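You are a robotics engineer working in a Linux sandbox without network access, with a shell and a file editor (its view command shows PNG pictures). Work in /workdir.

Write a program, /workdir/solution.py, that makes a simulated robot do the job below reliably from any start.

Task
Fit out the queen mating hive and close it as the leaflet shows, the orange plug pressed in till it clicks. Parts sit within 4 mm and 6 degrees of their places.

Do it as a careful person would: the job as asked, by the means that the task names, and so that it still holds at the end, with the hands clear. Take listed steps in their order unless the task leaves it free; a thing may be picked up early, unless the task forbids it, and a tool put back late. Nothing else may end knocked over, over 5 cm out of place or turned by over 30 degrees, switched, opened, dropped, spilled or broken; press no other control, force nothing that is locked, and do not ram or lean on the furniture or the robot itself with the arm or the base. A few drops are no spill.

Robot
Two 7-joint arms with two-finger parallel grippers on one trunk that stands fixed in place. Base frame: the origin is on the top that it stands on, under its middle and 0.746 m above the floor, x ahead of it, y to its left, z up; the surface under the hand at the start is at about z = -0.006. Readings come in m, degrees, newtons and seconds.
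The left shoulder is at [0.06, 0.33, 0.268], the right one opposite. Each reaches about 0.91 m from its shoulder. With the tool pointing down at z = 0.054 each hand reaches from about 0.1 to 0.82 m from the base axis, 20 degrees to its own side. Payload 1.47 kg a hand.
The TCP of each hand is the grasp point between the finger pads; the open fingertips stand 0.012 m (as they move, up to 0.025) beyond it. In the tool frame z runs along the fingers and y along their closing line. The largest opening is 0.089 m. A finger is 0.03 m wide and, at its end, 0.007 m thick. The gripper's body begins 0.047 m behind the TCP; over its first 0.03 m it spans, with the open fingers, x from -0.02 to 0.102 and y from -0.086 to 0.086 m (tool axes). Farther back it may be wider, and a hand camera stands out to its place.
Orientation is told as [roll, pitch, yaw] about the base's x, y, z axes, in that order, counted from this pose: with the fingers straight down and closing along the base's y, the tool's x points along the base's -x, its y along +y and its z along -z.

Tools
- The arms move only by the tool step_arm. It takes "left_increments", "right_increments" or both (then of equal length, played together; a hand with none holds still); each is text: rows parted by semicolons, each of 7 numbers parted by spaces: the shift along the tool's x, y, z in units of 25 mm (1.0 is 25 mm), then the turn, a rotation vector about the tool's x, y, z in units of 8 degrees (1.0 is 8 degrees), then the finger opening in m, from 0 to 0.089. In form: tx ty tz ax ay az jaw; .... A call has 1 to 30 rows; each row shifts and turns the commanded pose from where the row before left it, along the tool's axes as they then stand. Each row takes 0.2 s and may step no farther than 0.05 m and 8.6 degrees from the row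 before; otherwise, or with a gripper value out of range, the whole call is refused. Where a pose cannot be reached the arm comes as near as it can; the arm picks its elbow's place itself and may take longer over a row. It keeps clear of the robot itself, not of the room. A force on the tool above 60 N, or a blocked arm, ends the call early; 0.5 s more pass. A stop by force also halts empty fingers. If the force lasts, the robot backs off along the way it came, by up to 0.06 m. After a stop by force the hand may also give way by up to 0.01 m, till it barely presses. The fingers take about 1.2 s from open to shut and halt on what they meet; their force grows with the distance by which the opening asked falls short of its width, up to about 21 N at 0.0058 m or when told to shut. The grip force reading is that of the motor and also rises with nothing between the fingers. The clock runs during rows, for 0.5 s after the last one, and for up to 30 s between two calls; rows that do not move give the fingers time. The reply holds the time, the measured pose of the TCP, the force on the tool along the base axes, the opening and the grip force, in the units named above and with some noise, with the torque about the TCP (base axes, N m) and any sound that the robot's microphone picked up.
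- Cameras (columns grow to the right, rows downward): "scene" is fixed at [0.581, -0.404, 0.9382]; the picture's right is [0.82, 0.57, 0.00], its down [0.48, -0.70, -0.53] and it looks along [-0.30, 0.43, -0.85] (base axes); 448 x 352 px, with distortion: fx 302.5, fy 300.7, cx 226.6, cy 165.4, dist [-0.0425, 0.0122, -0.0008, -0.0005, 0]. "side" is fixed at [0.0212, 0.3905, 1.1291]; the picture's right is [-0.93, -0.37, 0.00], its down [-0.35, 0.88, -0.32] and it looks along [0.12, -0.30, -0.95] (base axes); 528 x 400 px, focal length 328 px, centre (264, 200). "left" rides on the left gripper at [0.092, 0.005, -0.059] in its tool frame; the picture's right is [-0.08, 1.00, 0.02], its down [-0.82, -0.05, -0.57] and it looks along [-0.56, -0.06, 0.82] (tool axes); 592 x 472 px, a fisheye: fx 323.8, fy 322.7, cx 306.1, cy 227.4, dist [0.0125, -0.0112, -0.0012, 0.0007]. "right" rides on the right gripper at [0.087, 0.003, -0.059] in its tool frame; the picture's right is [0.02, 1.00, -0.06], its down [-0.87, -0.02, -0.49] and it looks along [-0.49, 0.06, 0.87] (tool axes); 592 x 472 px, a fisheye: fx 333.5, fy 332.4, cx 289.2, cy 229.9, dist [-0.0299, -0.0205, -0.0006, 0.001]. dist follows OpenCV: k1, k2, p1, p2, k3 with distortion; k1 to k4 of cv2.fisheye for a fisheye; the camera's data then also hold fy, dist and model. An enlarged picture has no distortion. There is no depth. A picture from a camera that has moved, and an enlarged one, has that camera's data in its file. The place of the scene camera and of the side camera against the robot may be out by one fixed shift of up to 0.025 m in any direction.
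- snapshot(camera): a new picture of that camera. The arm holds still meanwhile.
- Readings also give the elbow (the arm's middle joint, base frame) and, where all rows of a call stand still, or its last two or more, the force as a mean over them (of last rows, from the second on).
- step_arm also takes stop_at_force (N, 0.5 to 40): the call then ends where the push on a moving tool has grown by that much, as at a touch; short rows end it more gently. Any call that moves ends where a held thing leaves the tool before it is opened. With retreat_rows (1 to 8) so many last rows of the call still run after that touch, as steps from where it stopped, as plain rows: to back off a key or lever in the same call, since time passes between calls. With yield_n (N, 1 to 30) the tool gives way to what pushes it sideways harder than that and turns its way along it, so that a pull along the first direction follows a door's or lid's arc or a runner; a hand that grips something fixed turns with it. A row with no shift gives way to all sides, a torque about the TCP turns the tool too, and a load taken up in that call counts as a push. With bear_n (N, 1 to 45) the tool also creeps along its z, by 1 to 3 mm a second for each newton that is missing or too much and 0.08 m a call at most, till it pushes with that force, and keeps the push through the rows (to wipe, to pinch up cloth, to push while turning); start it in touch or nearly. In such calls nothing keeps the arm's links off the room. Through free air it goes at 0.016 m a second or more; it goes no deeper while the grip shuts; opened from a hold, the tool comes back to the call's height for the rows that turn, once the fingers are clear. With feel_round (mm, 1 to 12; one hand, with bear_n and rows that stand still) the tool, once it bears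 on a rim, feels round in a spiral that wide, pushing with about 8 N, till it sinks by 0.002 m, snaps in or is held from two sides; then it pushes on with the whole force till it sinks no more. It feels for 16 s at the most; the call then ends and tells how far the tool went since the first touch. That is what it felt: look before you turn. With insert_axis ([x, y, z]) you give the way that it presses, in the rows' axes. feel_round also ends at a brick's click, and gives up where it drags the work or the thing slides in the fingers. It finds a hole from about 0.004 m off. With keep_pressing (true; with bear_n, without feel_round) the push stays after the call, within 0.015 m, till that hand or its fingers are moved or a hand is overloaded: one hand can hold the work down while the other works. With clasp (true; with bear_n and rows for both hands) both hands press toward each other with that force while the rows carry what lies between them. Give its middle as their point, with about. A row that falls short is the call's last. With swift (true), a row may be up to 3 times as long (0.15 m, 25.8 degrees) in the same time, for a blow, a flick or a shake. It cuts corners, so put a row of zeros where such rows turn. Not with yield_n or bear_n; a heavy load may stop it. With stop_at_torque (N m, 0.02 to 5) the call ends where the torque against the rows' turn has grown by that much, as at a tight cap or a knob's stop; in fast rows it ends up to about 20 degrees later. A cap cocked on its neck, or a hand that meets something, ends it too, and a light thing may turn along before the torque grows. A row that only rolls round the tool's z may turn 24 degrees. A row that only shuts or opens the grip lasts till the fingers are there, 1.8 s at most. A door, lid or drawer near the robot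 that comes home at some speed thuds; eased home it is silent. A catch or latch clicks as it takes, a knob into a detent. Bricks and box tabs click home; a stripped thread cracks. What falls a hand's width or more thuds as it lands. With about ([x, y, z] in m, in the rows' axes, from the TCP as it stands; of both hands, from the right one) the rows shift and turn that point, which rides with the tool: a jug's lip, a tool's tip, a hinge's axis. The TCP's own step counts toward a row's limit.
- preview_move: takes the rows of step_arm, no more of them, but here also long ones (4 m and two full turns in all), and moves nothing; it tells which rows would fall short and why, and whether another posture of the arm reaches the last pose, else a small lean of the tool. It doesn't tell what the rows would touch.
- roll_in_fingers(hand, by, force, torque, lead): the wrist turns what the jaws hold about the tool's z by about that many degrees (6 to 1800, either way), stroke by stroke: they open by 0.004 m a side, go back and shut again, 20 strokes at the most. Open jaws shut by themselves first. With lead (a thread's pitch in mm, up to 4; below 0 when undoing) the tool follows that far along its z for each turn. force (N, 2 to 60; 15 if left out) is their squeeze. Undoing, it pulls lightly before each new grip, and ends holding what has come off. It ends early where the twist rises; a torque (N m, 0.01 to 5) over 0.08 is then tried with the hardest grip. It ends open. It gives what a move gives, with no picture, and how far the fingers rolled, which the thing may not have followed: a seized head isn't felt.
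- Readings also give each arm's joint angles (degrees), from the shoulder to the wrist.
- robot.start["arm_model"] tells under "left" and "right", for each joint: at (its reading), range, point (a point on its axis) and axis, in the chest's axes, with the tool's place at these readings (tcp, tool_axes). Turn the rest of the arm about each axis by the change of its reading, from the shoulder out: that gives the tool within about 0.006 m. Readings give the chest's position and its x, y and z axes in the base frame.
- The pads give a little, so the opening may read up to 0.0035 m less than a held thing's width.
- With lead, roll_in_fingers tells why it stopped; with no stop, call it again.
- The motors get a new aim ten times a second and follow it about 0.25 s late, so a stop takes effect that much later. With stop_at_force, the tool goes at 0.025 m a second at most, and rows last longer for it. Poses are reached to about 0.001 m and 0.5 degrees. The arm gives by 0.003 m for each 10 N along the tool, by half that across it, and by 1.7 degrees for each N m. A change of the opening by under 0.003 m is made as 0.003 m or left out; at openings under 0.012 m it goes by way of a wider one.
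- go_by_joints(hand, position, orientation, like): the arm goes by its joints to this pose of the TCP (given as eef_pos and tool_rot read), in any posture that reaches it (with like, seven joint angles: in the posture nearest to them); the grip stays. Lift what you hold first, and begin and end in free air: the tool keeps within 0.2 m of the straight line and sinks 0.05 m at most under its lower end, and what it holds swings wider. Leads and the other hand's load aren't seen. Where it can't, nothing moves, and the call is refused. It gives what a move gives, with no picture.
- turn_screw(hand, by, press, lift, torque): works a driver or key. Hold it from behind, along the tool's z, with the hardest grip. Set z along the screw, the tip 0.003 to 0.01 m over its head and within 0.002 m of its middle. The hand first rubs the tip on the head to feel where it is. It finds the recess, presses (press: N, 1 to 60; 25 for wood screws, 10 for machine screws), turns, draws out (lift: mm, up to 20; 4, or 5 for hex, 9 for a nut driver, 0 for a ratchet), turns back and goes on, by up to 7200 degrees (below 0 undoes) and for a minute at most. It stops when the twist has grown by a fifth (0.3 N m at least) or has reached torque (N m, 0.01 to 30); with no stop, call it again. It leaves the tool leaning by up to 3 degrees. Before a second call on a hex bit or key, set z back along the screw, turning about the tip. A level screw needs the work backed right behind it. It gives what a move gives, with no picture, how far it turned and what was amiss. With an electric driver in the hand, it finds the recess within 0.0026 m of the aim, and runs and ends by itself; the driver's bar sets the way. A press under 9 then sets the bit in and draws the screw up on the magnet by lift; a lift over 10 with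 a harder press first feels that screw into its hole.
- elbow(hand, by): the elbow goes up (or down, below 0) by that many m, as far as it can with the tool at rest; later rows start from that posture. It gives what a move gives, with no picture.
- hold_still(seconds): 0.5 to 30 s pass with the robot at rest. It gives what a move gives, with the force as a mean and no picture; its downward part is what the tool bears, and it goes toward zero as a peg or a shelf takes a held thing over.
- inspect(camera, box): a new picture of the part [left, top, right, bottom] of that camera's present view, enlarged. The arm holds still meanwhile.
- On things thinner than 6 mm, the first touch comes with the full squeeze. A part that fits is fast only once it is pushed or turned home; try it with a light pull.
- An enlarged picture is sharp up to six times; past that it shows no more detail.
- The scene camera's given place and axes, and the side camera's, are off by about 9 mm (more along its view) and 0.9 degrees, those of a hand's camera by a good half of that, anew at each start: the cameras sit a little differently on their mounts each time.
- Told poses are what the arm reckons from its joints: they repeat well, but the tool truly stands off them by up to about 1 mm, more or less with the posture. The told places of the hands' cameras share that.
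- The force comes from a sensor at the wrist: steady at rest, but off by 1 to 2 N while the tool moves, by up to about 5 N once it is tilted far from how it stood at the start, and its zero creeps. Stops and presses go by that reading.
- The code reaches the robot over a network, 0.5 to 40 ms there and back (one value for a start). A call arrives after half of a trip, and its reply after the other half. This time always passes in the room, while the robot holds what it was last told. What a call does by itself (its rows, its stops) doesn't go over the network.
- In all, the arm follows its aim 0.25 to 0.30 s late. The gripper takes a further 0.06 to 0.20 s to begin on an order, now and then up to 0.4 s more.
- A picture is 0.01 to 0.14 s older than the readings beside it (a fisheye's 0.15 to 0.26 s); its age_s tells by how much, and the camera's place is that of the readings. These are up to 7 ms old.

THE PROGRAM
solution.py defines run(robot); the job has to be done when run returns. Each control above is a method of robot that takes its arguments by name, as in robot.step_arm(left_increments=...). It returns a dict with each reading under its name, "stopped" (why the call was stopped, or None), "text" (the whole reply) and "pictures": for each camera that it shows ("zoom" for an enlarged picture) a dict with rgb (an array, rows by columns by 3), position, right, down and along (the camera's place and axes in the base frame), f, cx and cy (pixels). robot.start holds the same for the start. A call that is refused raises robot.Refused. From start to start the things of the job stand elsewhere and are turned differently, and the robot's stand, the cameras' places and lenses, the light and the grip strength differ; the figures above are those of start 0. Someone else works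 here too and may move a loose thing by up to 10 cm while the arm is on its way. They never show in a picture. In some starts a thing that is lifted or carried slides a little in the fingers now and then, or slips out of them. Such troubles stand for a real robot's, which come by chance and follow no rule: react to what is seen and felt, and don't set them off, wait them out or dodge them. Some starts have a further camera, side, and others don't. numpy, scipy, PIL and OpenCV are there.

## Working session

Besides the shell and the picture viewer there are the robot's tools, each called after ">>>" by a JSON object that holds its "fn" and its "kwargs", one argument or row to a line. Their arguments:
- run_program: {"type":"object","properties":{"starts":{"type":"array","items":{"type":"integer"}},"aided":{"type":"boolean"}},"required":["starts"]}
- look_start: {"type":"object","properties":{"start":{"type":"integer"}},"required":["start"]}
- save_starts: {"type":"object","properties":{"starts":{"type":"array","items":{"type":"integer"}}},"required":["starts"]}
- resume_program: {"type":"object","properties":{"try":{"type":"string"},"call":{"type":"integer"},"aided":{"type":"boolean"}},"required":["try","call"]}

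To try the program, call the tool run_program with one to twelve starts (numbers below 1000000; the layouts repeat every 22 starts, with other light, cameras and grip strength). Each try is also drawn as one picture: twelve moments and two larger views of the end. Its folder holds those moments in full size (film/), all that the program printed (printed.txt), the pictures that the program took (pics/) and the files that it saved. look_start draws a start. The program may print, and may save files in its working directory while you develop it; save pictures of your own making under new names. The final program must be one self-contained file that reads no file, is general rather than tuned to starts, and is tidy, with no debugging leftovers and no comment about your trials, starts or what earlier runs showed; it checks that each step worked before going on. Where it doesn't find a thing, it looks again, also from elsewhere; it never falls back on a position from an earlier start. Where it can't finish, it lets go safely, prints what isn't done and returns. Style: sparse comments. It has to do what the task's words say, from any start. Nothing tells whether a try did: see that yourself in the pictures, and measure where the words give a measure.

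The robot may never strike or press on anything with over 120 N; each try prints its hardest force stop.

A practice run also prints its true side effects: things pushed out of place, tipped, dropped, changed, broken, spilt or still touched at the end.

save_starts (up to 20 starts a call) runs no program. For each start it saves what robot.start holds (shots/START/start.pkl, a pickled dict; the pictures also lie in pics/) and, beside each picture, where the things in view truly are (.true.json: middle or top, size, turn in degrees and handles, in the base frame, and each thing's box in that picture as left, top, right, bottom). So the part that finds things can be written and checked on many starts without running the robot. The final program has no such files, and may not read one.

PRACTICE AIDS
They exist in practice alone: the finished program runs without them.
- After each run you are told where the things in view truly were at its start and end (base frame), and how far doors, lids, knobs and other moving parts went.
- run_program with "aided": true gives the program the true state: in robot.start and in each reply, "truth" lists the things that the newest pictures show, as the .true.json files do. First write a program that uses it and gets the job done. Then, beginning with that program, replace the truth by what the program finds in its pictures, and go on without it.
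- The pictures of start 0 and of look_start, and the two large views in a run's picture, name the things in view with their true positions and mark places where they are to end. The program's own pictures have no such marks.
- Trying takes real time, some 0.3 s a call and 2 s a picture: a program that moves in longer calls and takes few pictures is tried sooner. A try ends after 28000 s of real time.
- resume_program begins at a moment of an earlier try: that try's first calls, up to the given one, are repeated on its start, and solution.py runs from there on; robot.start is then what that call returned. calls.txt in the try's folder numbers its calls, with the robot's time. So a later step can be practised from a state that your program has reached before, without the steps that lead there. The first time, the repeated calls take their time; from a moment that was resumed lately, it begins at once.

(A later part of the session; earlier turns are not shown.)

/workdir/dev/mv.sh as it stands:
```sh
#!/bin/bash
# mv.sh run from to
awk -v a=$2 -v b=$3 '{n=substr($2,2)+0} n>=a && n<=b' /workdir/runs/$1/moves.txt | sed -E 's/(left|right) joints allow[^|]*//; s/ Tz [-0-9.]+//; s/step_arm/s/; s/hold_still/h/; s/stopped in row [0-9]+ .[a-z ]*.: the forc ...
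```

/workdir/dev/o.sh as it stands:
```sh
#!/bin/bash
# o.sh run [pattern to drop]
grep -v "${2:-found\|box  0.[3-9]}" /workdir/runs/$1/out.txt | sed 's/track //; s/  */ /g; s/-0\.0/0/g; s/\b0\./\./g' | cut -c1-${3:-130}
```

>>> {"fn": "run_program", "kwargs": {
  "starts": [66,67,68,71,73,74,76,78],
  "aided": true
}}

```text
start 66: the program ran to its end; ended at 2361 s after 1082 calls; force stops 0; side effects: none; picture: runs/025_start66/film.png
truly, at the start (base frame, m): blue hive box middle [0.348, 0.046, 0.057], turned -175.0 degrees; comb frame middle [0.43, -0.218, 0.058], turned 74.0 degrees; comb frame middle [0.417, -0.266, 0.058], turned 74.0 degrees; comb frame middle [0.404, -0.313, 0.058], turned 74.0 degrees; comb frame middle [0.39, -0.361, 0.058], turned -93.0 degrees; wire queen excluder middle [0.443, -0.173, 0.055], turned -106.0 degrees; white syrup feeder middle [0.021, -0.202, 0.046], turned 87.0 degrees; cork float middle [0.234, -0.27, 0.043], turned 162.0 degrees; cork float middle [0.091, 0.03, 0.043], turned 145.0 degrees; crown board middle [0.205, 0.497, 0.009], turned 151.0 degrees; narrow feeder lid middle [0.301, 0.321, 0.009], turned 116.0 degrees; hive roof middle [0.518, 0.447, 0.036], turned -120.0 degrees; orange queen cell plug middle [0.39, 0.201, 0.003], turned -92.0 degrees; frame stand middle [0.417, -0.265, 0.042], turned -106.0 degrees; leaflet middle [0.665, -0.087, 0.131], turned -91.0 degrees; plug block middle [0.285, 0.184, 0.012], turned -98.0 degrees
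truly, at the end (base frame, m): blue hive box middle [0.348, 0.049, 0.057], turned -173.0 degrees; comb frame middle [0.368, 0.037, 0.063], turned -173.0 degrees; comb frame middle [0.402, 0.04, 0.063], turned -174.0 degrees; comb frame middle [0.334, 0.032, 0.063], turned -173.0 degrees; comb frame middle [0.438, 0.045, 0.063], turned 7.0 degrees; wire queen excluder middle [0.439, -0.181, 0.104], turned -103.0 degrees; white syrup feeder middle [0.277, 0.025, 0.059], turned 6.0 degrees; cork float middle [0.281, -0.002, 0.06], turned -172.0 degrees; cork float middle [0.272, 0.053, 0.06], turned -174.0 degrees; crown board middle [0.385, 0.037, 0.129], turned 6.0 degrees; narrow feeder lid middle [0.273, 0.026, 0.129], turned -173.0 degrees; hive roof middle [0.35, 0.034, 0.137], turned 6.0 degrees; orange queen cell plug middle [0.385, 0.037, 0.117], turned -62.0 degrees
feeder: the feeder slipped out of the fingers
excluder: the excluder is pinched in the stand
excluder: the excluder is not where it was
excluder: the excluder is not where it was
excluder: the excluder is not where it was
frame: the frame is not free to be taken

start 67: the program ran to its end; ended at 723 s after 354 calls; force stops 0; side effects: none; picture: runs/025_start67/film.png
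truly, at the start (base frame, m): blue hive box middle [0.346, -0.07, 0.059], turned -2.0 degrees; comb frame middle [0.387, -0.376, 0.062], turned 87.0 degrees; comb frame middle [0.385, -0.426, 0.062], turned -105.0 degrees; comb frame middle [0.384, -0.476, 0.062], turned 88.0 degrees; comb frame middle [0.382, -0.525, 0.062], turned -101.0 degrees; wire queen excluder middle [0.389, -0.329, 0.059], turned -92.0 degrees; white syrup feeder middle [0.546, -0.232, 0.048], turned 173.0 degrees; cork float middle [0.305, -0.218, 0.044], turned 66.0 degrees; cork float middle [0.182, -0.185, 0.044], turned -35.0 degrees; crown board middle [0.354, 0.4, 0.009], turned 109.0 degrees; narrow feeder lid middle [0.285, 0.21, 0.009], turned 0.0 degrees; hive roof middle [0.482, 0.173, 0.037], turned 179.0 degrees; orange queen cell plug middle [0.539, -0.095, 0.005], turned -130.0 degrees; plug block middle [0.29, 0.078, 0.014], turned -72.0 degrees; frame stand middle [0.386, -0.425, 0.045], turned -92.0 degrees; leaflet middle [0.712, -0.119, 0.124], turned -95.0 degrees
truly, at the end (base frame, m): blue hive box middle [0.346, -0.07, 0.059], turned -2.0 degrees; comb frame middle [0.387, -0.376, 0.062], turned 87.0 degrees; comb frame middle [0.386, -0.426, 0.062], turned -105.0 degrees; comb frame middle [0.384, -0.476, 0.062], turned 88.0 degrees; comb frame middle [0.382, -0.526, 0.062], turned -102.0 degrees; wire queen excluder middle [0.389, -0.329, 0.063], turned -92.0 degrees; white syrup feeder middle [0.425, -0.057, 0.06], turned -2.0 degrees; cork float middle [0.424, -0.028, 0.062], turned -92.0 degrees; cork float middle [0.424, -0.086, 0.062], turned 179.0 degrees; crown board middle [0.354, 0.4, 0.009], turned 109.0 degrees; narrow feeder lid middle [0.285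, 0.21, 0.009], turned 0.0 degrees; hive roof middle [0.482, 0.173, 0.037], turned 179.0 degrees; orange queen cell plug middle [0.539, -0.095, 0.005], turned -130.0 degrees; frame stand middle [0.386, -0.425, 0.045], turned -92.0 degrees
excluder: the excluder is pinched in the stand
excluder: it sticks fast between the stand's rails
Stopped: the excluder could not be put in its place. Not done: excluder, frame, frame, frame, frame, lid, crown board, plug, roof.

start 68: the program ran to its end; ended at 905 s after 629 calls; force stops 0; side effects: none; picture: runs/025_start68/film.png
truly, at the start (base frame, m): blue hive box middle [0.342, 0.028, 0.059], turned -94.0 degrees; comb frame middle [0.541, 0.396, 0.063], turned -148.0 degrees; comb frame middle [0.589, 0.409, 0.063], turned -165.0 degrees; comb frame middle [0.636, 0.422, 0.063], turned 19.0 degrees; comb frame middle [0.684, 0.435, 0.063], turned -165.0 degrees; wire queen excluder middle [0.477, 0.381, 0.06], turned -170.0 degrees; white syrup feeder middle [0.221, -0.201, 0.049], turned 8.0 degrees; cork float middle [0.537, 0.063, 0.045], turned -150.0 degrees; cork float middle [0.181, -0.075, 0.045], turned -63.0 degrees; crown board middle [0.231, 0.334, 0.014], turned -8.0 degrees; narrow feeder lid middle [0.124, 0.147, 0.014], turned -8.0 degrees; hive roof middle [0.454, -0.3, 0.039], turned -106.0 degrees; orange queen cell plug middle [0.195, 0.041, 0.008], turned 100.0 degrees; leaflet middle [0.708, 0.0, 0.135], turned -91.0 degrees; frame stand middle [0.588, 0.409, 0.05], turned 15.0 degrees; plug block middle [0.241, 0.192, 0.019], turned 83.0 degrees
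truly, at the end (base frame, m): blue hive box middle [0.343, 0.028, 0.059], turned -94.0 degrees; comb frame middle [0.359, 0.044, 0.064], turned 86.0 degrees; comb frame middle [0.364, 0.107, 0.064], turned -94.0 degrees; comb frame middle [0.356, 0.012, 0.064], turned -94.0 degrees; comb frame middle [0.36, 0.076, 0.064], turned 86.0 degrees; wire queen excluder middle [0.354, -0.013, 0.061], turned -94.0 degrees; white syrup feeder middle [0.352, -0.043, 0.06], turned -94.0 degrees; cork float middle [0.379, -0.043, 0.061], turned 86.0 degrees; crown board middle [0.36, 0.06, 0.126], turned -94.0 degrees; narrow feeder lid middle [0.352, -0.045, 0.126], turned 86.0 degrees; hive roof middle [0.357, 0.027, 0.133], turned -94.0 degrees

start 71: the program ran to its end; ended at 1325 s after 554 calls; force stops 0; side effects: none; picture: runs/025_start71/film.png
truly, at the start (base frame, m): blue hive box middle [0.433, 0.032, 0.064], turned -178.0 degrees; comb frame middle [0.357, -0.174, 0.065], turned 92.0 degrees; comb frame middle [0.359, -0.224, 0.065], turned 92.0 degrees; comb frame middle [0.361, -0.275, 0.065], turned 92.0 degrees; comb frame middle [0.362, -0.325, 0.065], turned 92.0 degrees; wire queen excluder middle [0.356, -0.126, 0.062], turned -88.0 degrees; white syrup feeder middle [0.139, 0.111, 0.053], turned -4.0 degrees; cork float middle [0.244, -0.007, 0.049], turned -135.0 degrees; cork float middle [0.169, -0.38, 0.049], turned 109.0 degrees; crown board middle [0.212, 0.518, 0.015], turned -127.0 degrees; narrow feeder lid middle [0.345, 0.357, 0.015], turned -96.0 degrees; hive roof middle [0.521, 0.345, 0.042], turned -93.0 degrees; orange queen cell plug middle [0.385, 0.262, 0.011], turned -152.0 degrees; plug block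 middle [0.3, 0.257, 0.018], turned -90.0 degrees; frame stand middle [0.359, -0.223, 0.051], turned -88.0 degrees; leaflet middle [0.738, 0.067, 0.142], turned -96.0 degrees
truly, at the end (base frame, m): blue hive box middle [0.433, 0.032, 0.064], turned -178.0 degrees; comb frame middle [0.357, -0.179, 0.062], turned 92.0 degrees; comb frame middle [0.359, -0.23, 0.062], turned 92.0 degrees; comb frame middle [0.361, -0.28, 0.062], turned 92.0 degrees; comb frame middle [0.363, -0.331, 0.062], turned 92.0 degrees; wire queen excluder middle [0.355, -0.129, 0.11], turned -88.0 degrees; white syrup feeder middle [0.36, 0.013, 0.065], turned 1.0 degrees; cork float middle [0.362, 0.043, 0.067], turned 2.0 degrees; cork float middle [0.363, -0.014, 0.067], turned -179.0 degrees; crown board middle [0.212, 0.518, 0.015], turned -127.0 degrees; narrow feeder lid middle [0.345, 0.357, 0.015], turned -96.0 degrees; hive roof middle [0.521, 0.345, 0.042], turned -93.0 degrees; orange queen cell plug middle [0.385, 0.262, 0.011], turned -152.0 degrees
excluder: the excluder is pinched in the stand
excluder: the excluder is not where it was
excluder: the excluder is not between the fingers
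excluder: the excluder is not where it was
Stopped: the excluder could not be put in its place. Not done: excluder, frame, frame, frame, frame, lid, crown board, plug, roof.

start 73: the program ran to its end; ended at 941 s after 664 calls; force stops 0; side effects: none; picture: runs/025_start73/film.png
truly, at the start (base frame, m): blue hive box middle [0.369, -0.037, 0.049], turned -97.0 degrees; comb frame middle [0.42, -0.329, 0.049], turned -63.0 degrees; comb frame middle [0.44, -0.384, 0.049], turned -73.0 degrees; comb frame middle [0.455, -0.43, 0.049], turned -68.0 degrees; comb frame middle [0.471, -0.481, 0.049], turned -64.0 degrees; wire queen excluder middle [0.404, -0.284, 0.046], turned -71.0 degrees; white syrup feeder middle [0.141, -0.111, 0.039], turned -153.0 degrees; cork float middle [0.258, -0.396, 0.035], turned 43.0 degrees; cork float middle [0.133, -0.515, 0.035], turned 40.0 degrees; crown board middle [0.253, 0.36, 0.004], turned 11.0 degrees; narrow feeder lid middle [0.403, 0.165, 0.004], turned -91.0 degrees; hive roof middle [0.519, 0.326, 0.029], turned 76.0 degrees; orange queen cell plug middle [0.536, 0.059, 0.001], turned 133.0 degrees; plug block middle [0.28, 0.13, 0.009], turned -48.0 degrees; frame stand middle [0.436, -0.376, 0.039], turned -71.0 degrees; leaflet middle [0.716, -0.036, 0.13], turned -95.0 degrees
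truly, at the end (base frame, m): blue hive box middle [0.369, -0.039, 0.049], turned -97.0 degrees; comb frame middle [0.382, -0.056, 0.054], turned -96.0 degrees; comb frame middle [0.392, 0.041, 0.054], turned -96.0 degrees; comb frame middle [0.389, 0.009, 0.054], turned -96.0 degrees; comb frame middle [0.385, -0.024, 0.054], turned -97.0 degrees; wire queen excluder middle [0.378, -0.079, 0.051], turned -97.0 degrees; white syrup feeder middle [0.375, -0.11, 0.05], turned 83.0 degrees; cork float middle [0.346, -0.107, 0.051], turned -6.0 degrees; cork float middle [0.405, -0.112, 0.051], turned 83.0 degrees; crown board middle [0.387, -0.008, 0.115], turned 83.0 degrees; narrow feeder lid middle [0.375, -0.111, 0.115], turned 83.0 degrees; hive roof middle [0.384, -0.04, 0.123], turned -97.0 degrees

start 74: the program ran to its end; ended at 623 s after 418 calls; force stops 0; side effects: none; picture: runs/025_start74/film.png
truly, at the start (base frame, m): blue hive box middle [0.429, -0.199, 0.065], turned -30.0 degrees; comb frame middle [0.466, -0.461, 0.065], turned 93.0 degrees; comb frame middle [0.467, -0.509, 0.065], turned 91.0 degrees; comb frame middle [0.467, -0.557, 0.065], turned 91.0 degrees; comb frame middle [0.467, -0.613, 0.065], turned 96.0 degrees; wire queen excluder middle [0.465, -0.416, 0.062], turned -89.0 degrees; white syrup feeder middle [0.194, -0.457, 0.054], turned -13.0 degrees; cork float middle [0.419, -0.697, 0.05], turned -9.0 degrees; cork float middle [0.147, -0.565, 0.05], turned 19.0 degrees; crown board middle [0.305, 0.137, 0.016], turned -94.0 degrees; narrow feeder lid middle [0.131, 0.06, 0.015], turned -128.0 degrees; hive roof middle [0.497, 0.133, 0.043], turned -105.0 degrees; orange queen cell plug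 middle [0.193, -0.177, 0.012], turned 68.0 degrees; plug block middle [0.268, -0.038, 0.021], turned 41.0 degrees; frame stand middle [0.467, -0.508, 0.049], turned -89.0 degrees; leaflet middle [0.726, -0.179, 0.13], turned -85.0 degrees
truly, at the end (base frame, m): blue hive box middle [0.429, -0.199, 0.065], turned -30.0 degrees; comb frame middle [0.465, -0.459, 0.065], turned 94.0 degrees; comb frame middle [0.466, -0.507, 0.065], turned 91.0 degrees; comb frame middle [0.466, -0.555, 0.065], turned 91.0 degrees; comb frame middle [0.467, -0.611, 0.065], turned 97.0 degrees; wire queen excluder middle [0.464, -0.414, 0.062], turned -89.0 degrees; white syrup feeder middle [0.505, -0.224, 0.066], turned -30.0 degrees; cork float middle [0.491, -0.25, 0.068], turned 145.0 degrees; cork float middle [0.52, -0.199, 0.068], turned 61.0 degrees; crown board middle [0.305, 0.137, 0.016], turned -94.0 degrees; narrow feeder lid middle [0.131, 0.06, 0.015], turned -128.0 degrees; hive roof middle [0.497, 0.133, 0.043], turned -105.0 degrees; orange queen cell plug middle [0.193, -0.177, 0.012], turned 68.0 degrees; frame stand middle [0.466, -0.506, 0.049], turned -89.0 degrees
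excluder: the excluder is pinched in the stand
excluder: stopped in row 1 (left hand): the arm was blocked; the commanded pose is now the measured one
excluder: stopped in row 1 (left hand): the arm was blocked; the commanded pose is now the measured one
excluder: stopped in row 1 (left hand): the arm was blocked; the commanded pose is now the measured one
excluder: stopped in row 1 (left hand): the arm was blocked; the commanded pose is now the measured one
excluder: stopped in row 1 (left hand): the arm was blocked; the commanded pose is now the measured one
excluder: stopped in row 1 (left hand): the arm was blocked; the commanded pose is now the measured one
Stopped: the excluder could not be put in its place. Not done: excluder, frame, frame, frame, frame, lid, crown board, plug, roof.

start 76: the program ran to its end; ended at 859 s after 591 calls; force stops 0; side effects: none; picture: runs/025_start76/film.png
truly, at the start (base frame, m): blue hive box middle [0.401, 0.174, 0.051], turned 103.0 degrees; comb frame middle [0.476, -0.113, 0.051], turned 75.0 degrees; comb frame middle [0.46, -0.166, 0.051], turned 85.0 degrees; comb frame middle [0.449, -0.214, 0.051], turned 76.0 degrees; comb frame middle [0.437, -0.262, 0.051], turned 93.0 degrees; wire queen excluder middle [0.483, -0.073, 0.048], turned -104.0 degrees; white syrup feeder middle [0.235, 0.057, 0.041], turned -26.0 degrees; cork float middle [0.071, -0.067, 0.038], turned 179.0 degrees; cork float middle [0.248, -0.312, 0.038], turned -50.0 degrees; crown board middle [0.165, 0.54, 0.006], turned 0.0 degrees; narrow feeder lid middle [0.272, 0.394, 0.006], turned 93.0 degrees; hive roof middle [0.507, 0.5, 0.031], turned 87.0 degrees; orange queen cell plug middle [0.189, 0.252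, 0.001], turned 158.0 degrees; plug block middle [0.255, 0.287, 0.011], turned -89.0 degrees; frame stand middle [0.461, -0.165, 0.041], turned -104.0 degrees
truly, at the end (base frame, m): blue hive box middle [0.401, 0.174, 0.051], turned 103.0 degrees; comb frame middle [0.384, 0.186, 0.056], turned 103.0 degrees; comb frame middle [0.406, 0.091, 0.056], turned 103.0 degrees; comb frame middle [0.391, 0.154, 0.056], turned 103.0 degrees; comb frame middle [0.398, 0.123, 0.056], turned 103.0 degrees; wire queen excluder middle [0.377, 0.209, 0.053], turned -77.0 degrees; white syrup feeder middle [0.372, 0.241, 0.052], turned -76.0 degrees; crown board middle [0.395, 0.138, 0.118], turned -77.0 degrees; narrow feeder lid middle [0.371, 0.241, 0.118], turned 103.0 degrees; hive roof middle [0.387, 0.171, 0.126], turned 103.0 degrees; orange queen cell plug middle [0.395, 0.138, 0.107], turned 30.0 degrees

start 78: the program ran to its end; ended at 548 s after 306 calls; force stops 0; side effects: none; picture: runs/025_start78/film.png
truly, at the start (base frame, m): blue hive box middle [0.346, 0.044, 0.057], turned -88.0 degrees; comb frame middle [0.454, -0.208, 0.058], turned 91.0 degrees; comb frame middle [0.455, -0.258, 0.058], turned 91.0 degrees; comb frame middle [0.456, -0.308, 0.058], turned 91.0 degrees; comb frame middle [0.456, -0.358, 0.058], turned 91.0 degrees; wire queen excluder middle [0.454, -0.161, 0.055], turned -89.0 degrees; white syrup feeder middle [0.095, -0.196, 0.046], turned 38.0 degrees; cork float middle [0.279, -0.228, 0.043], turned -62.0 degrees; cork float middle [0.536, -0.475, 0.043], turned 89.0 degrees; crown board middle [0.251, 0.404, 0.009], turned -27.0 degrees; narrow feeder lid middle [0.124, 0.037, 0.009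], turned -11.0 degrees; hive roof middle [0.489, 0.378, 0.036], turned -78.0 degrees; orange queen cell plug middle [0.466, 0.16, 0.003], turned -127.0 degrees; plug block middle [0.272, 0.218, 0.012], turned -76.0 degrees; frame stand middle [0.455, -0.257, 0.045], turned -89.0 degrees; leaflet middle [0.711, -0.011, 0.127], turned -91.0 degrees
truly, at the end (base frame, m): blue hive box middle [0.346, 0.044, 0.057], turned -88.0 degrees; comb frame middle [0.454, -0.209, 0.057], turned 91.0 degrees; comb frame middle [0.455, -0.259, 0.057], turned 91.0 degrees; comb frame middle [0.455, -0.308, 0.057], turned 91.0 degrees; comb frame middle [0.456, -0.358, 0.057], turned 91.0 degrees; wire queen excluder middle [0.453, -0.162, 0.06], turned -89.0 degrees; white syrup feeder middle [0.365, -0.032, 0.058], turned 92.0 degrees; cork float middle [0.393, -0.03, 0.06], turned 92.0 degrees; cork float middle [0.335, -0.032, 0.06], turned -87.0 degrees; crown board middle [0.251, 0.404, 0.009], turned -27.0 degrees; narrow feeder lid middle [0.124, 0.037, 0.009], turned -11.0 degrees; hive roof middle [0.489, 0.378, 0.036], turned -78.0 degrees; orange queen cell plug middle [0.466, 0.16, 0.003], turned -127.0 degrees
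excluder: the excluder is pinched in the stand
excluder: it sticks fast between the stand's rails
Stopped: the excluder could not be put in its place. Not done: excluder, frame, frame, frame, frame, lid, crown board, plug, roof.
```

```bash
cd /workdir; dev/o.sh 025_start66 | sed -n '/STEP 0/,/STEP 1 /p;/STEP 3/,/STEP 4/p'; n=$(grep -m1 "slipped" runs/025_start66/out.txt | awk '{print substr($2,2)}'); dev/mv.sh 025_start66 $((n-5)) $((n+1)) 200; echo; dev/o.sh 025_start71 | sed -n '/STEP 3/,$p'
```

```text
 225 #119 STEP 0 feeder
scale 1.0200 level -6.9
 225 #119 PLAN feeder right to box slant 15/15 drop 0 cost .9 
 230 #123 0 feeder .70 d [.1 .1 .0] [0 .0 .2] err [.1 -.7 -.4] y0.3 t0/0 
 233 #126 1 feeder .43 d [.3 -1.8 .0] [0 .0 .1] err [.4 -2.5 -.4] y0.4 t0/0 
 248 #138 3 feeder held .58 d [-.4 .5 1.2] [.3 -.2 .2] err [-1.1 .1 1.0] y-.2 t0/0 
 253 #142 5 feeder held .61 d [-.4 .1 .8] [0 .1 .0] err [-.7 -.4 1.0] y-.2 t0/0 
 258 #145 CALL FAILED the feeder slipped out of the fingers
 258 #145 SAY feeder: the feeder slipped out of the fingers
 283 #162 STEP 1 float
 377 #227 STEP 3 excluder
 377 #227 PLAN excluder left to box slant 0/0 drop 12 cost .8 
 388 #233 23 excluder .68 d [.9 .2 -1.2] [-.1 -.1 0] err [.2 .9 -1.5] y0.5 t0/0 
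 392 #236 24 excluder .60 d [-.3 .1 0] [-.1 .4 .1] err [-.1 1.0 -1.5] y0.5 t0/0 
 403 #246 SAY excluder: the excluder is pinched in the stand
 410 #250 PLAN excluder left to box slant 15/15 drop 9 cost 1.1 pull 10.5 at [-75 62 127] slant 0
 448 #273 25 excluder .69 d [1.9 -.4 .2] [-.1 .2 .1] err [.9 .6 -1.3] y-.4 t1/0 
 451 #276 26 excluder .57 d [1.0 -.4 .4] [-.6 -.3 .0] err [1.8 .2 -.9] y-.3 t0/0 
1025 #395 27 excluder .11 d [-2.4 .9 -.3] [-.8 -1.0 -1.7] err [-1.6 1.1 -27.2] y-2.0 t2/0 NOT SEEN
1025 #395 SAY excluder: the excluder is not where it was
1068 #424 29 stand .58 d [.0 -.1 .0] [0 0 .1] err [-.2 .2 -.1] y0.6 t0/0 
1068 #424 PLAN excluder left to box slant 15/15 drop 9 cost 1.1 pull 10.6 at [-75 62 127] slant 0
1103 #445 30 excluder .74 d [1.5 .1 -.3] [-.2 .5 .1] err [.5 -.2 -.2] y-.4 t1/0 
1105 #448 31 excluder .60 d [.6 -.5 -.3] [-.7 -.1 .0] err [1.1 -.6 -.5] y-.3 t1/0 
1688 #569 32 excluder .19 d [-.7 .4 .1] [-.6 -.2 -1.6] err [.4 -.2 -27.3] y-2.0 t2/1 NOT SEEN
1688 #569 SAY excluder: the excluder is not where it was
1712 #585 PLAN excluder left to box slant 1/0 drop 12 cost -3.2 pull -11.9 at [131 45 127] slant 0
1754 #616 34 excluder .27 d [3.3 2.7 -.2] [-1.2 .3 -.5] err [-133.1 195.5 -28.9] y20.0 t2/12 
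1758 #619 35 excluder .17 d [.7 .8 .7] [-.4 .1 .5] err [-132.5 196.3 -27.2] y20.5 t3/12 NOT SEEN
1758 #619 SAY excluder: the excluder is not where it was
1785 #636 STEP 4 frame
 252 #140 r s [275.7 22.9 235.7] [0.2 0.5 -2.0] gap 8.0 miss [0.1 -0.3 0.1]0.5 
 253 #141 r h [276.0 23.0 235.9] [0.5 0.6 -2.0] gap 8.0 
 253 #142 r snapshot [276.0 23.0 235.9] [0.5 0.6 -2.0] gap 8.0 taken
 254 #143 r s [275.9 23.0 235.5] [0.5 0.9 -1.5] gap 8.0 miss [0.3 -0.1 0.2]0.2 
 254 #144 r s [275.7 22.9 235.2] [0.4 0.7 -1.7] gap 8.0 miss [0.0 -0.2 -0.0]0.1 
 258 #145 r s FAILED the feeder slipped out of the fingers
 258 #146 l s [280.4 645.1 424.8] [0.4 0.1 -0.1] gap 60.0 miss [0.0 0.0 0.0]0.0 

 324 #187 STEP 3 excluder
 324 #187 PLAN excluder left to box slant 0/0 drop 11 cost .7 
 327 #190 24 excluder .69 d [.2 .3 -1.0] [.1 -.1 .0] err [.2 .0 -1.8] y0 t0/0 
 331 #193 25 excluder .66 d [-.5 .3 .0] [.5 .2 0] err [-.3 .3 -1.8] y-.1 t1/0 
 342 #203 SAY excluder: the excluder is pinched in the stand
 349 #207 PLAN excluder left to box slant 1/0 drop 11 cost 1.0 pull 10.3 at [75 62 125] slant 0
 392 #232 26 excluder .66 d [-.2 .2 -1.0] [-.3 -.1 -.1] err [-.5 .5 -2.8] y-.2 t0/0 
 396 #235 27 excluder .59 d [.1 .3 .5] [.5 .1 0] err [-.4 .8 -2.3] y-.2 t1/0 
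 767 #331 28 excluder .23 d [2.9 0 -.4] [-.2 .6 .1] err [2.5 .8 -28.7] y-.1 t1/1 
 770 #334 29 excluder .23 d [2.4 -.7 -.5] [-.5 1.0 0] err [4.9 .1 -29.2] y-.1 t2/1 
1131 #428 30 excluder .21 d [.1 .3 .6] [-.1 .4 .1] err [5.0 .4 -55.6] y-.1 t2/0 NOT SEEN
1131 #428 SAY excluder: the excluder is not where it was
1153 #442 PLAN excluder left to box slant 3/0 drop 11 cost -3.9 pull -8.6 at [-128 -44 129] slant 20
1197 #472 32 excluder .23 d [-6.5 1.1 .3] [-.6 .3 -.1] err [28.2 143.9 -36.1] y-1.3 t3/2 
1201 #475 33 excluder .31 d [-.9 .2 -1.0] [.4 .2 .1] err [27.3 144.0 -37.0] y-1.3 t2/2 
1208 #480 SAY excluder: the excluder is not between the fingers
1236 #496 PLAN excluder left to box slant 1/0 drop 11 cost -4.2 pull -8.4 at [-131 -45 125] slant 0
1280 #525 35 excluder .22 d [-3.6 .4 .1] [0 -2.8 -.2] err [29.8 142.4 -31.6] y-1.4 t4/8 NOT SEEN
1280 #525 SAY excluder: the excluder is not where it was
1320 #551 37 stand .51 d [.1 -5.4 0] [.0 0 .2] err [.4 .3 -.2] y0.1 t0/0 
1320 #551 SAY Stopped: the excluder could not be put in its place. Not done: excluder, frame, frame, frame, frame, lid, crown boar
1325 #554 END
```

```bash
cd /workdir && for r in 67 78; do dev/o.sh 025_start$r | sed -n '/STEP 3/,$p' | grep -a "PLAN\|SAY" | cut -c1-100; n=$(grep -m1 "sticks" runs/025_start$r/out.txt | awk '{print substr($2,2)}'); dev/mv.sh 025_start$r $((n-17)) $((n)) 100; done; n=$(grep -m1 "blocked" runs/025_start74/out.txt | awk '{print substr($2,2)}'); grep -m1 "pull" runs/025_start74/out.txt; dev/mv.sh 025_start74 $((n-14)) $n 100
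```

```text
 445 #252 PLAN excluder right to box slant 1/0 drop 12 cost .8 
 467 #268 SAY excluder: the excluder is pinched in the stand
 474 #272 PLAN excluder right to box slant 1/0 drop 5 cost 3.1 pull 7.3 at [120 66 128] slant 55
 703 #343 SAY excluder: it sticks fast between the stand's rails
 716 #349 SAY Stopped: the excluder could not be put in its place. Not done: excluder, frame, frame,
 589 #326 r h [419.7 -331.5 126.5] [3.9 -0.5 -6.2] gap 10.4 
 590 #327 r s [419.7 -331.6 126.5] [0.8 -2.6 -6.6] gap 10.4 miss [-0.4 -0.3 -1.0]0.2 
 591 #328 r h [419.7 -331.6 126.5] [0.8 -2.7 -6.6] gap 10.4 
 592 #329 r s [419.8 -331.5 126.6] [1.8 -2.6 -8.8] gap 10.4 miss [0.2 0.1 -0.8]0.2 
 593 #330 r h [419.8 -331.4 126.6] [1.9 -2.9 -8.9] gap 10.4 
 601 #331 r h [420.0 -331.2 127.0] [-1.4 -0.4 -12.7] gap 10.4 
 610 #332 r h [420.0 -331.2 127.3] [-1.7 -0.5 -11.9] gap 10.4 
 618 #333 r h [419.7 -331.5 127.5] [-2.1 -0.5 -11.2] gap 10.4 
 627 #334 r h [419.7 -331.5 127.8] [-2.5 -0.6 -10.5] gap 10.4 
 635 #335 r h [419.8 -331.4 128.0] [-2.6 -0.6 -9.9] gap 10.4 
 644 #336 r h [419.8 -331.4 128.2] [-2.9 -0.7 -9.4] gap 10.4 
 652 #337 r h [419.8 -331.5 128.4] [-3.2 -0.7 -9.0] gap 10.4 
 661 #338 r h [419.8 -331.5 128.9] [-3.4 -0.7 -8.6] gap 10.4 
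 669 #339 r h [419.8 -331.5 129.1] [-3.6 -0.9 -8.0] gap 10.4 
 678 #340 r h [419.8 -331.5 129.2] [-3.8 -0.8 -7.7] gap 10.4 
 686 #341 r h [419.8 -331.6 129.4] [-4.0 -0.9 -7.5] gap 10.4 
 695 #342 r h [419.7 -331.4 129.3] [-4.0 -1.1 -7.0] gap 10.4 
 703 #343 r h [419.7 -331.4 129.4] [-4.0 -1.1 -6.6] gap 10.4 
 373 #227 PLAN excluder right to box slant 0/0 drop 10 cost .6 
 391 #243 SAY excluder: the excluder is pinched in the stand
 398 #247 PLAN excluder left to box slant 0/0 drop 10 cost .9 pull 10.4 at [75 62 126] slant 0
 526 #295 SAY excluder: it sticks fast between the stand's rails
 540 #301 SAY Stopped: the excluder could not be put in its place. Not done: excluder, frame, frame,
 442 #278 l s [454.0 -162.2 121.1] [0.8 0.5 0.8] gap 10.1 miss [0.2 0.4 0.9]0.3 
 443 #279 l s [454.0 -162.2 121.1] [2.2 -1.6 -3.4] gap 10.1 miss [-0.1 -0.1 -3.0]0.0 
 444 #280 l h [454.0 -162.2 121.1] [2.2 -1.7 -3.3] gap 10.1 
 445 #281 l s [454.0 -162.2 121.1] [4.0 -3.7 -8.0] gap 10.1 miss [-0.3 0.2 -3.0]0.1 
 446 #282 l h [454.0 -162.1 121.1] [3.9 -3.6 -7.8] gap 10.1 
 447 #283 l s [454.0 -162.2 121.1] [3.2 -2.4 -8.5] gap 10.1 miss [-0.6 0.5 -1.5]0.1 
 448 #284 l h [454.0 -162.2 121.2] [3.2 -2.3 -8.4] gap 10.1 
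 448 #285 l s [454.7 -162.6 121.7] [2.6 -2.1 -14.1] gap 10.1 miss [0.2 -0.1 -0.8]0.4 
 449 #286 l h [454.5 -162.6 122.0] [2.2 -1.2 -13.4] gap 10.1 
 458 #287 l h [454.9 -163.0 124.2] [0.9 1.3 -12.6] gap 10.1 
 466 #288 l h [454.9 -163.0 124.4] [0.6 1.5 -12.4] gap 10.1 
 475 #289 l h [454.9 -162.9 124.5] [0.5 1.8 -12.1] gap 10.1 
 484 #290 l h [454.9 -162.9 124.6] [0.5 2.2 -11.9] gap 10.1 
 492 #291 l h [454.9 -162.9 124.7] [0.2 2.3 -11.7] gap 10.1 
 500 #292 l h [454.7 -162.7 124.8] [0.0 2.4 -11.5] gap 10.1 
 509 #293 l h [454.7 -162.8 125.0] [-0.2 2.3 -10.9] gap 10.1 
 518 #294 l h [454.9 -162.9 125.3] [-0.5 2.4 -10.1] gap 10.1 
 526 #295 l h [454.8 -163.2 126.1] [-0.8 2.9 -9.2] gap 10.1 
 366 #220 PLAN excluder right to box slant 30/30 drop 5 cost 2.6 pull 11.5 at [-134 -50 130] slant 40
 396 #237 l s [414.1 -379.2 125.6] [-1.8 3.5 15.1] gap 0.0 miss [0.2 -0.4 1.5]0.0 
 397 #238 l s [414.2 -379.0 125.6] [-0.1 0.4 15.0] gap 0.0 miss [0.4 -0.4 1.5]0.3 
 398 #239 l s [414.2 -379.0 125.6] [-0.8 1.7 16.8] gap 0.0 miss [0.0 -0.2 1.5]0.1 
 399 #240 l s [414.2 -379.0 125.6] [-1.3 2.4 17.8] gap 0.0 miss [0.1 -0.4 1.5]0.1 
 399 #241 l s [414.1 -378.8 125.5] [-0.3 0.3 18.8] gap 0.0 miss [0.1 -0.3 1.4]0.3 
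 400 #242 l s [414.1 -378.8 125.5] [-0.3 0.8 19.7] gap 0.0 miss [0.1 -0.2 1.5]0.1 
 401 #243 l s [414.1 -378.8 125.5] [-1.2 2.5 22.0] gap 0.0 miss [0.1 -0.2 1.5]0.1 
 402 #244 l s [414.1 -378.8 125.5] [-1.3 3.2 23.0] gap 0.0 miss [0.2 -0.5 1.5]0.0 
 402 #245 l s [413.7 -378.5 125.6] [0.0 0.7 24.0] gap 0.0 miss [-0.2 -0.3 1.6]0.4 
 403 #246 l s [413.7 -378.5 125.6] [-0.5 1.4 24.9] gap 0.0 miss [0.0 -0.2 1.5]0.0 
 404 #247 l s [413.7 -378.5 125.5] [-1.0 2.8 27.1] gap 0.0 miss [0.1 -0.3 1.4]0.1 
 405 #248 l s [413.7 -378.4 125.5] [-1.0 1.6 27.8] gap 0.0 miss [0.2 -0.4 1.5]0.2 
 406 #249 l s [413.6 -378.3 125.5] [-0.3 1.2 29.4] gap 0.0 miss [0.1 -0.3 1.5]0.2 
 406 #250 l s [413.6 -378.3 125.5] [-0.5 2.0 30.5] gap 0.0 miss [0.1 -0.3 1.5]0.0 
 408 #251 l s [413.5 -377.7 125.9] [-0.2 -0.6 0.3] gap 0.0 miss [-0.0 0.2 1.9]0.1 stops so far: 1 | 
```

```bash
cd /workdir && sed -n 144,147p runs/025_start66/calls.txt | cut -c1-300; dev/mv.sh 025_start66 283 392 90 | awk 'NR%5==0'; ls runs/025_start66 runs/025_start66/film
```

```text
144 254.4 s step_arm
145 257.7 s step_arm
146 258.4 s step_arm
147 259.9 s step_arm
 471 #287 l h [443.4 -171.2 125.4] [0.0 -1.3 -12.6] gap 10.0 
 506 #292 l s [443.6 -171.2 127.3] [1.4 0.4 -11.3] gap 10.0 miss [0.1 0.2 -1.0]0.1 
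 533 #297 l s [443.3 -171.5 128.5] [1.3 0.0 -11.6] gap 10.0 miss [-0.4 -0.3 -1.1]0.1 
 560 #302 l s [443.9 -171.5 129.9] [0.3 -0.8 -11.5] gap 10.0 miss [0.5 -0.1 -1.2]0.0 
 588 #307 l s [443.6 -171.4 131.3] [0.6 0.9 -9.6] gap 10.0 miss [0.2 0.1 -1.2]0.1 
 607 #312 l h [443.9 -171.4 132.2] [-0.3 -0.1 -10.3] gap 10.0 
 635 #317 l h [443.2 -171.3 133.3] [2.4 0.6 -10.0] gap 10.0 
 662 #322 l h [443.2 -171.2 134.7] [-0.1 -0.1 -10.0] gap 10.0 
 689 #327 l h [443.6 -171.3 136.1] [-0.3 0.0 -10.0] gap 10.0 
 716 #332 l h [443.4 -171.6 137.5] [1.2 1.1 -9.8] gap 10.0 
 744 #337 l h [443.9 -171.1 138.7] [-0.4 -0.1 -9.2] gap 10.0 
 771 #342 l h [443.4 -171.7 140.1] [1.7 0.9 -8.9] gap 10.0 
 783 #347 l h [443.5 -171.6 140.7] [0.0 -1.3 -11.7] gap 10.0 
 810 #352 l h [443.6 -171.0 142.2] [0.3 -0.8 -11.4] gap 10.0 
 837 #357 l h [443.5 -171.5 143.4] [1.9 1.0 -11.1] gap 10.0 
 865 #362 l h [443.6 -171.7 144.6] [-0.6 -0.3 -11.1] gap 10.5 
 892 #367 l h [443.6 -171.3 146.0] [1.2 -1.1 -9.9] gap 10.0 
 919 #372 l h [443.3 -171.6 147.4] [1.7 0.5 -9.7] gap 10.0 
 946 #377 l h [443.9 -171.5 148.5] [0.5 0.0 -9.0] gap 10.0 
 974 #382 l h [443.5 -170.9 149.8] [1.0 -0.8 -8.8] gap 10.0 
1001 #387 l h [443.2 -171.3 151.1] [1.3 0.4 -8.7] gap 10.0 
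1022 #392 l s [444.1 -172.2 153.0] [-0.2 0.1 -0.2] gap 14.5 miss [0.6 -0.8 0.8]0.1 
runs/025_start66:
calls.txt
film
film.png
moves.txt
out.txt
pics
printed.txt
rec.pkl
solution.py
state0.pkl
state1.pkl
state10.pkl
state11.pkl
state2.pkl
state3.pkl
state4.pkl
state5.pkl
state6.pkl
state7.pkl
state8.pkl
state9.pkl

runs/025_start66/film:
00_0s.png
01_51s.png
02_99s.png
03_208s.png
04_327s.png
05_515s.png
06_819s.png
07_1020s.png
08_1270s.png
09_1582s.png
10_1946s.png
11_2361s.png
```

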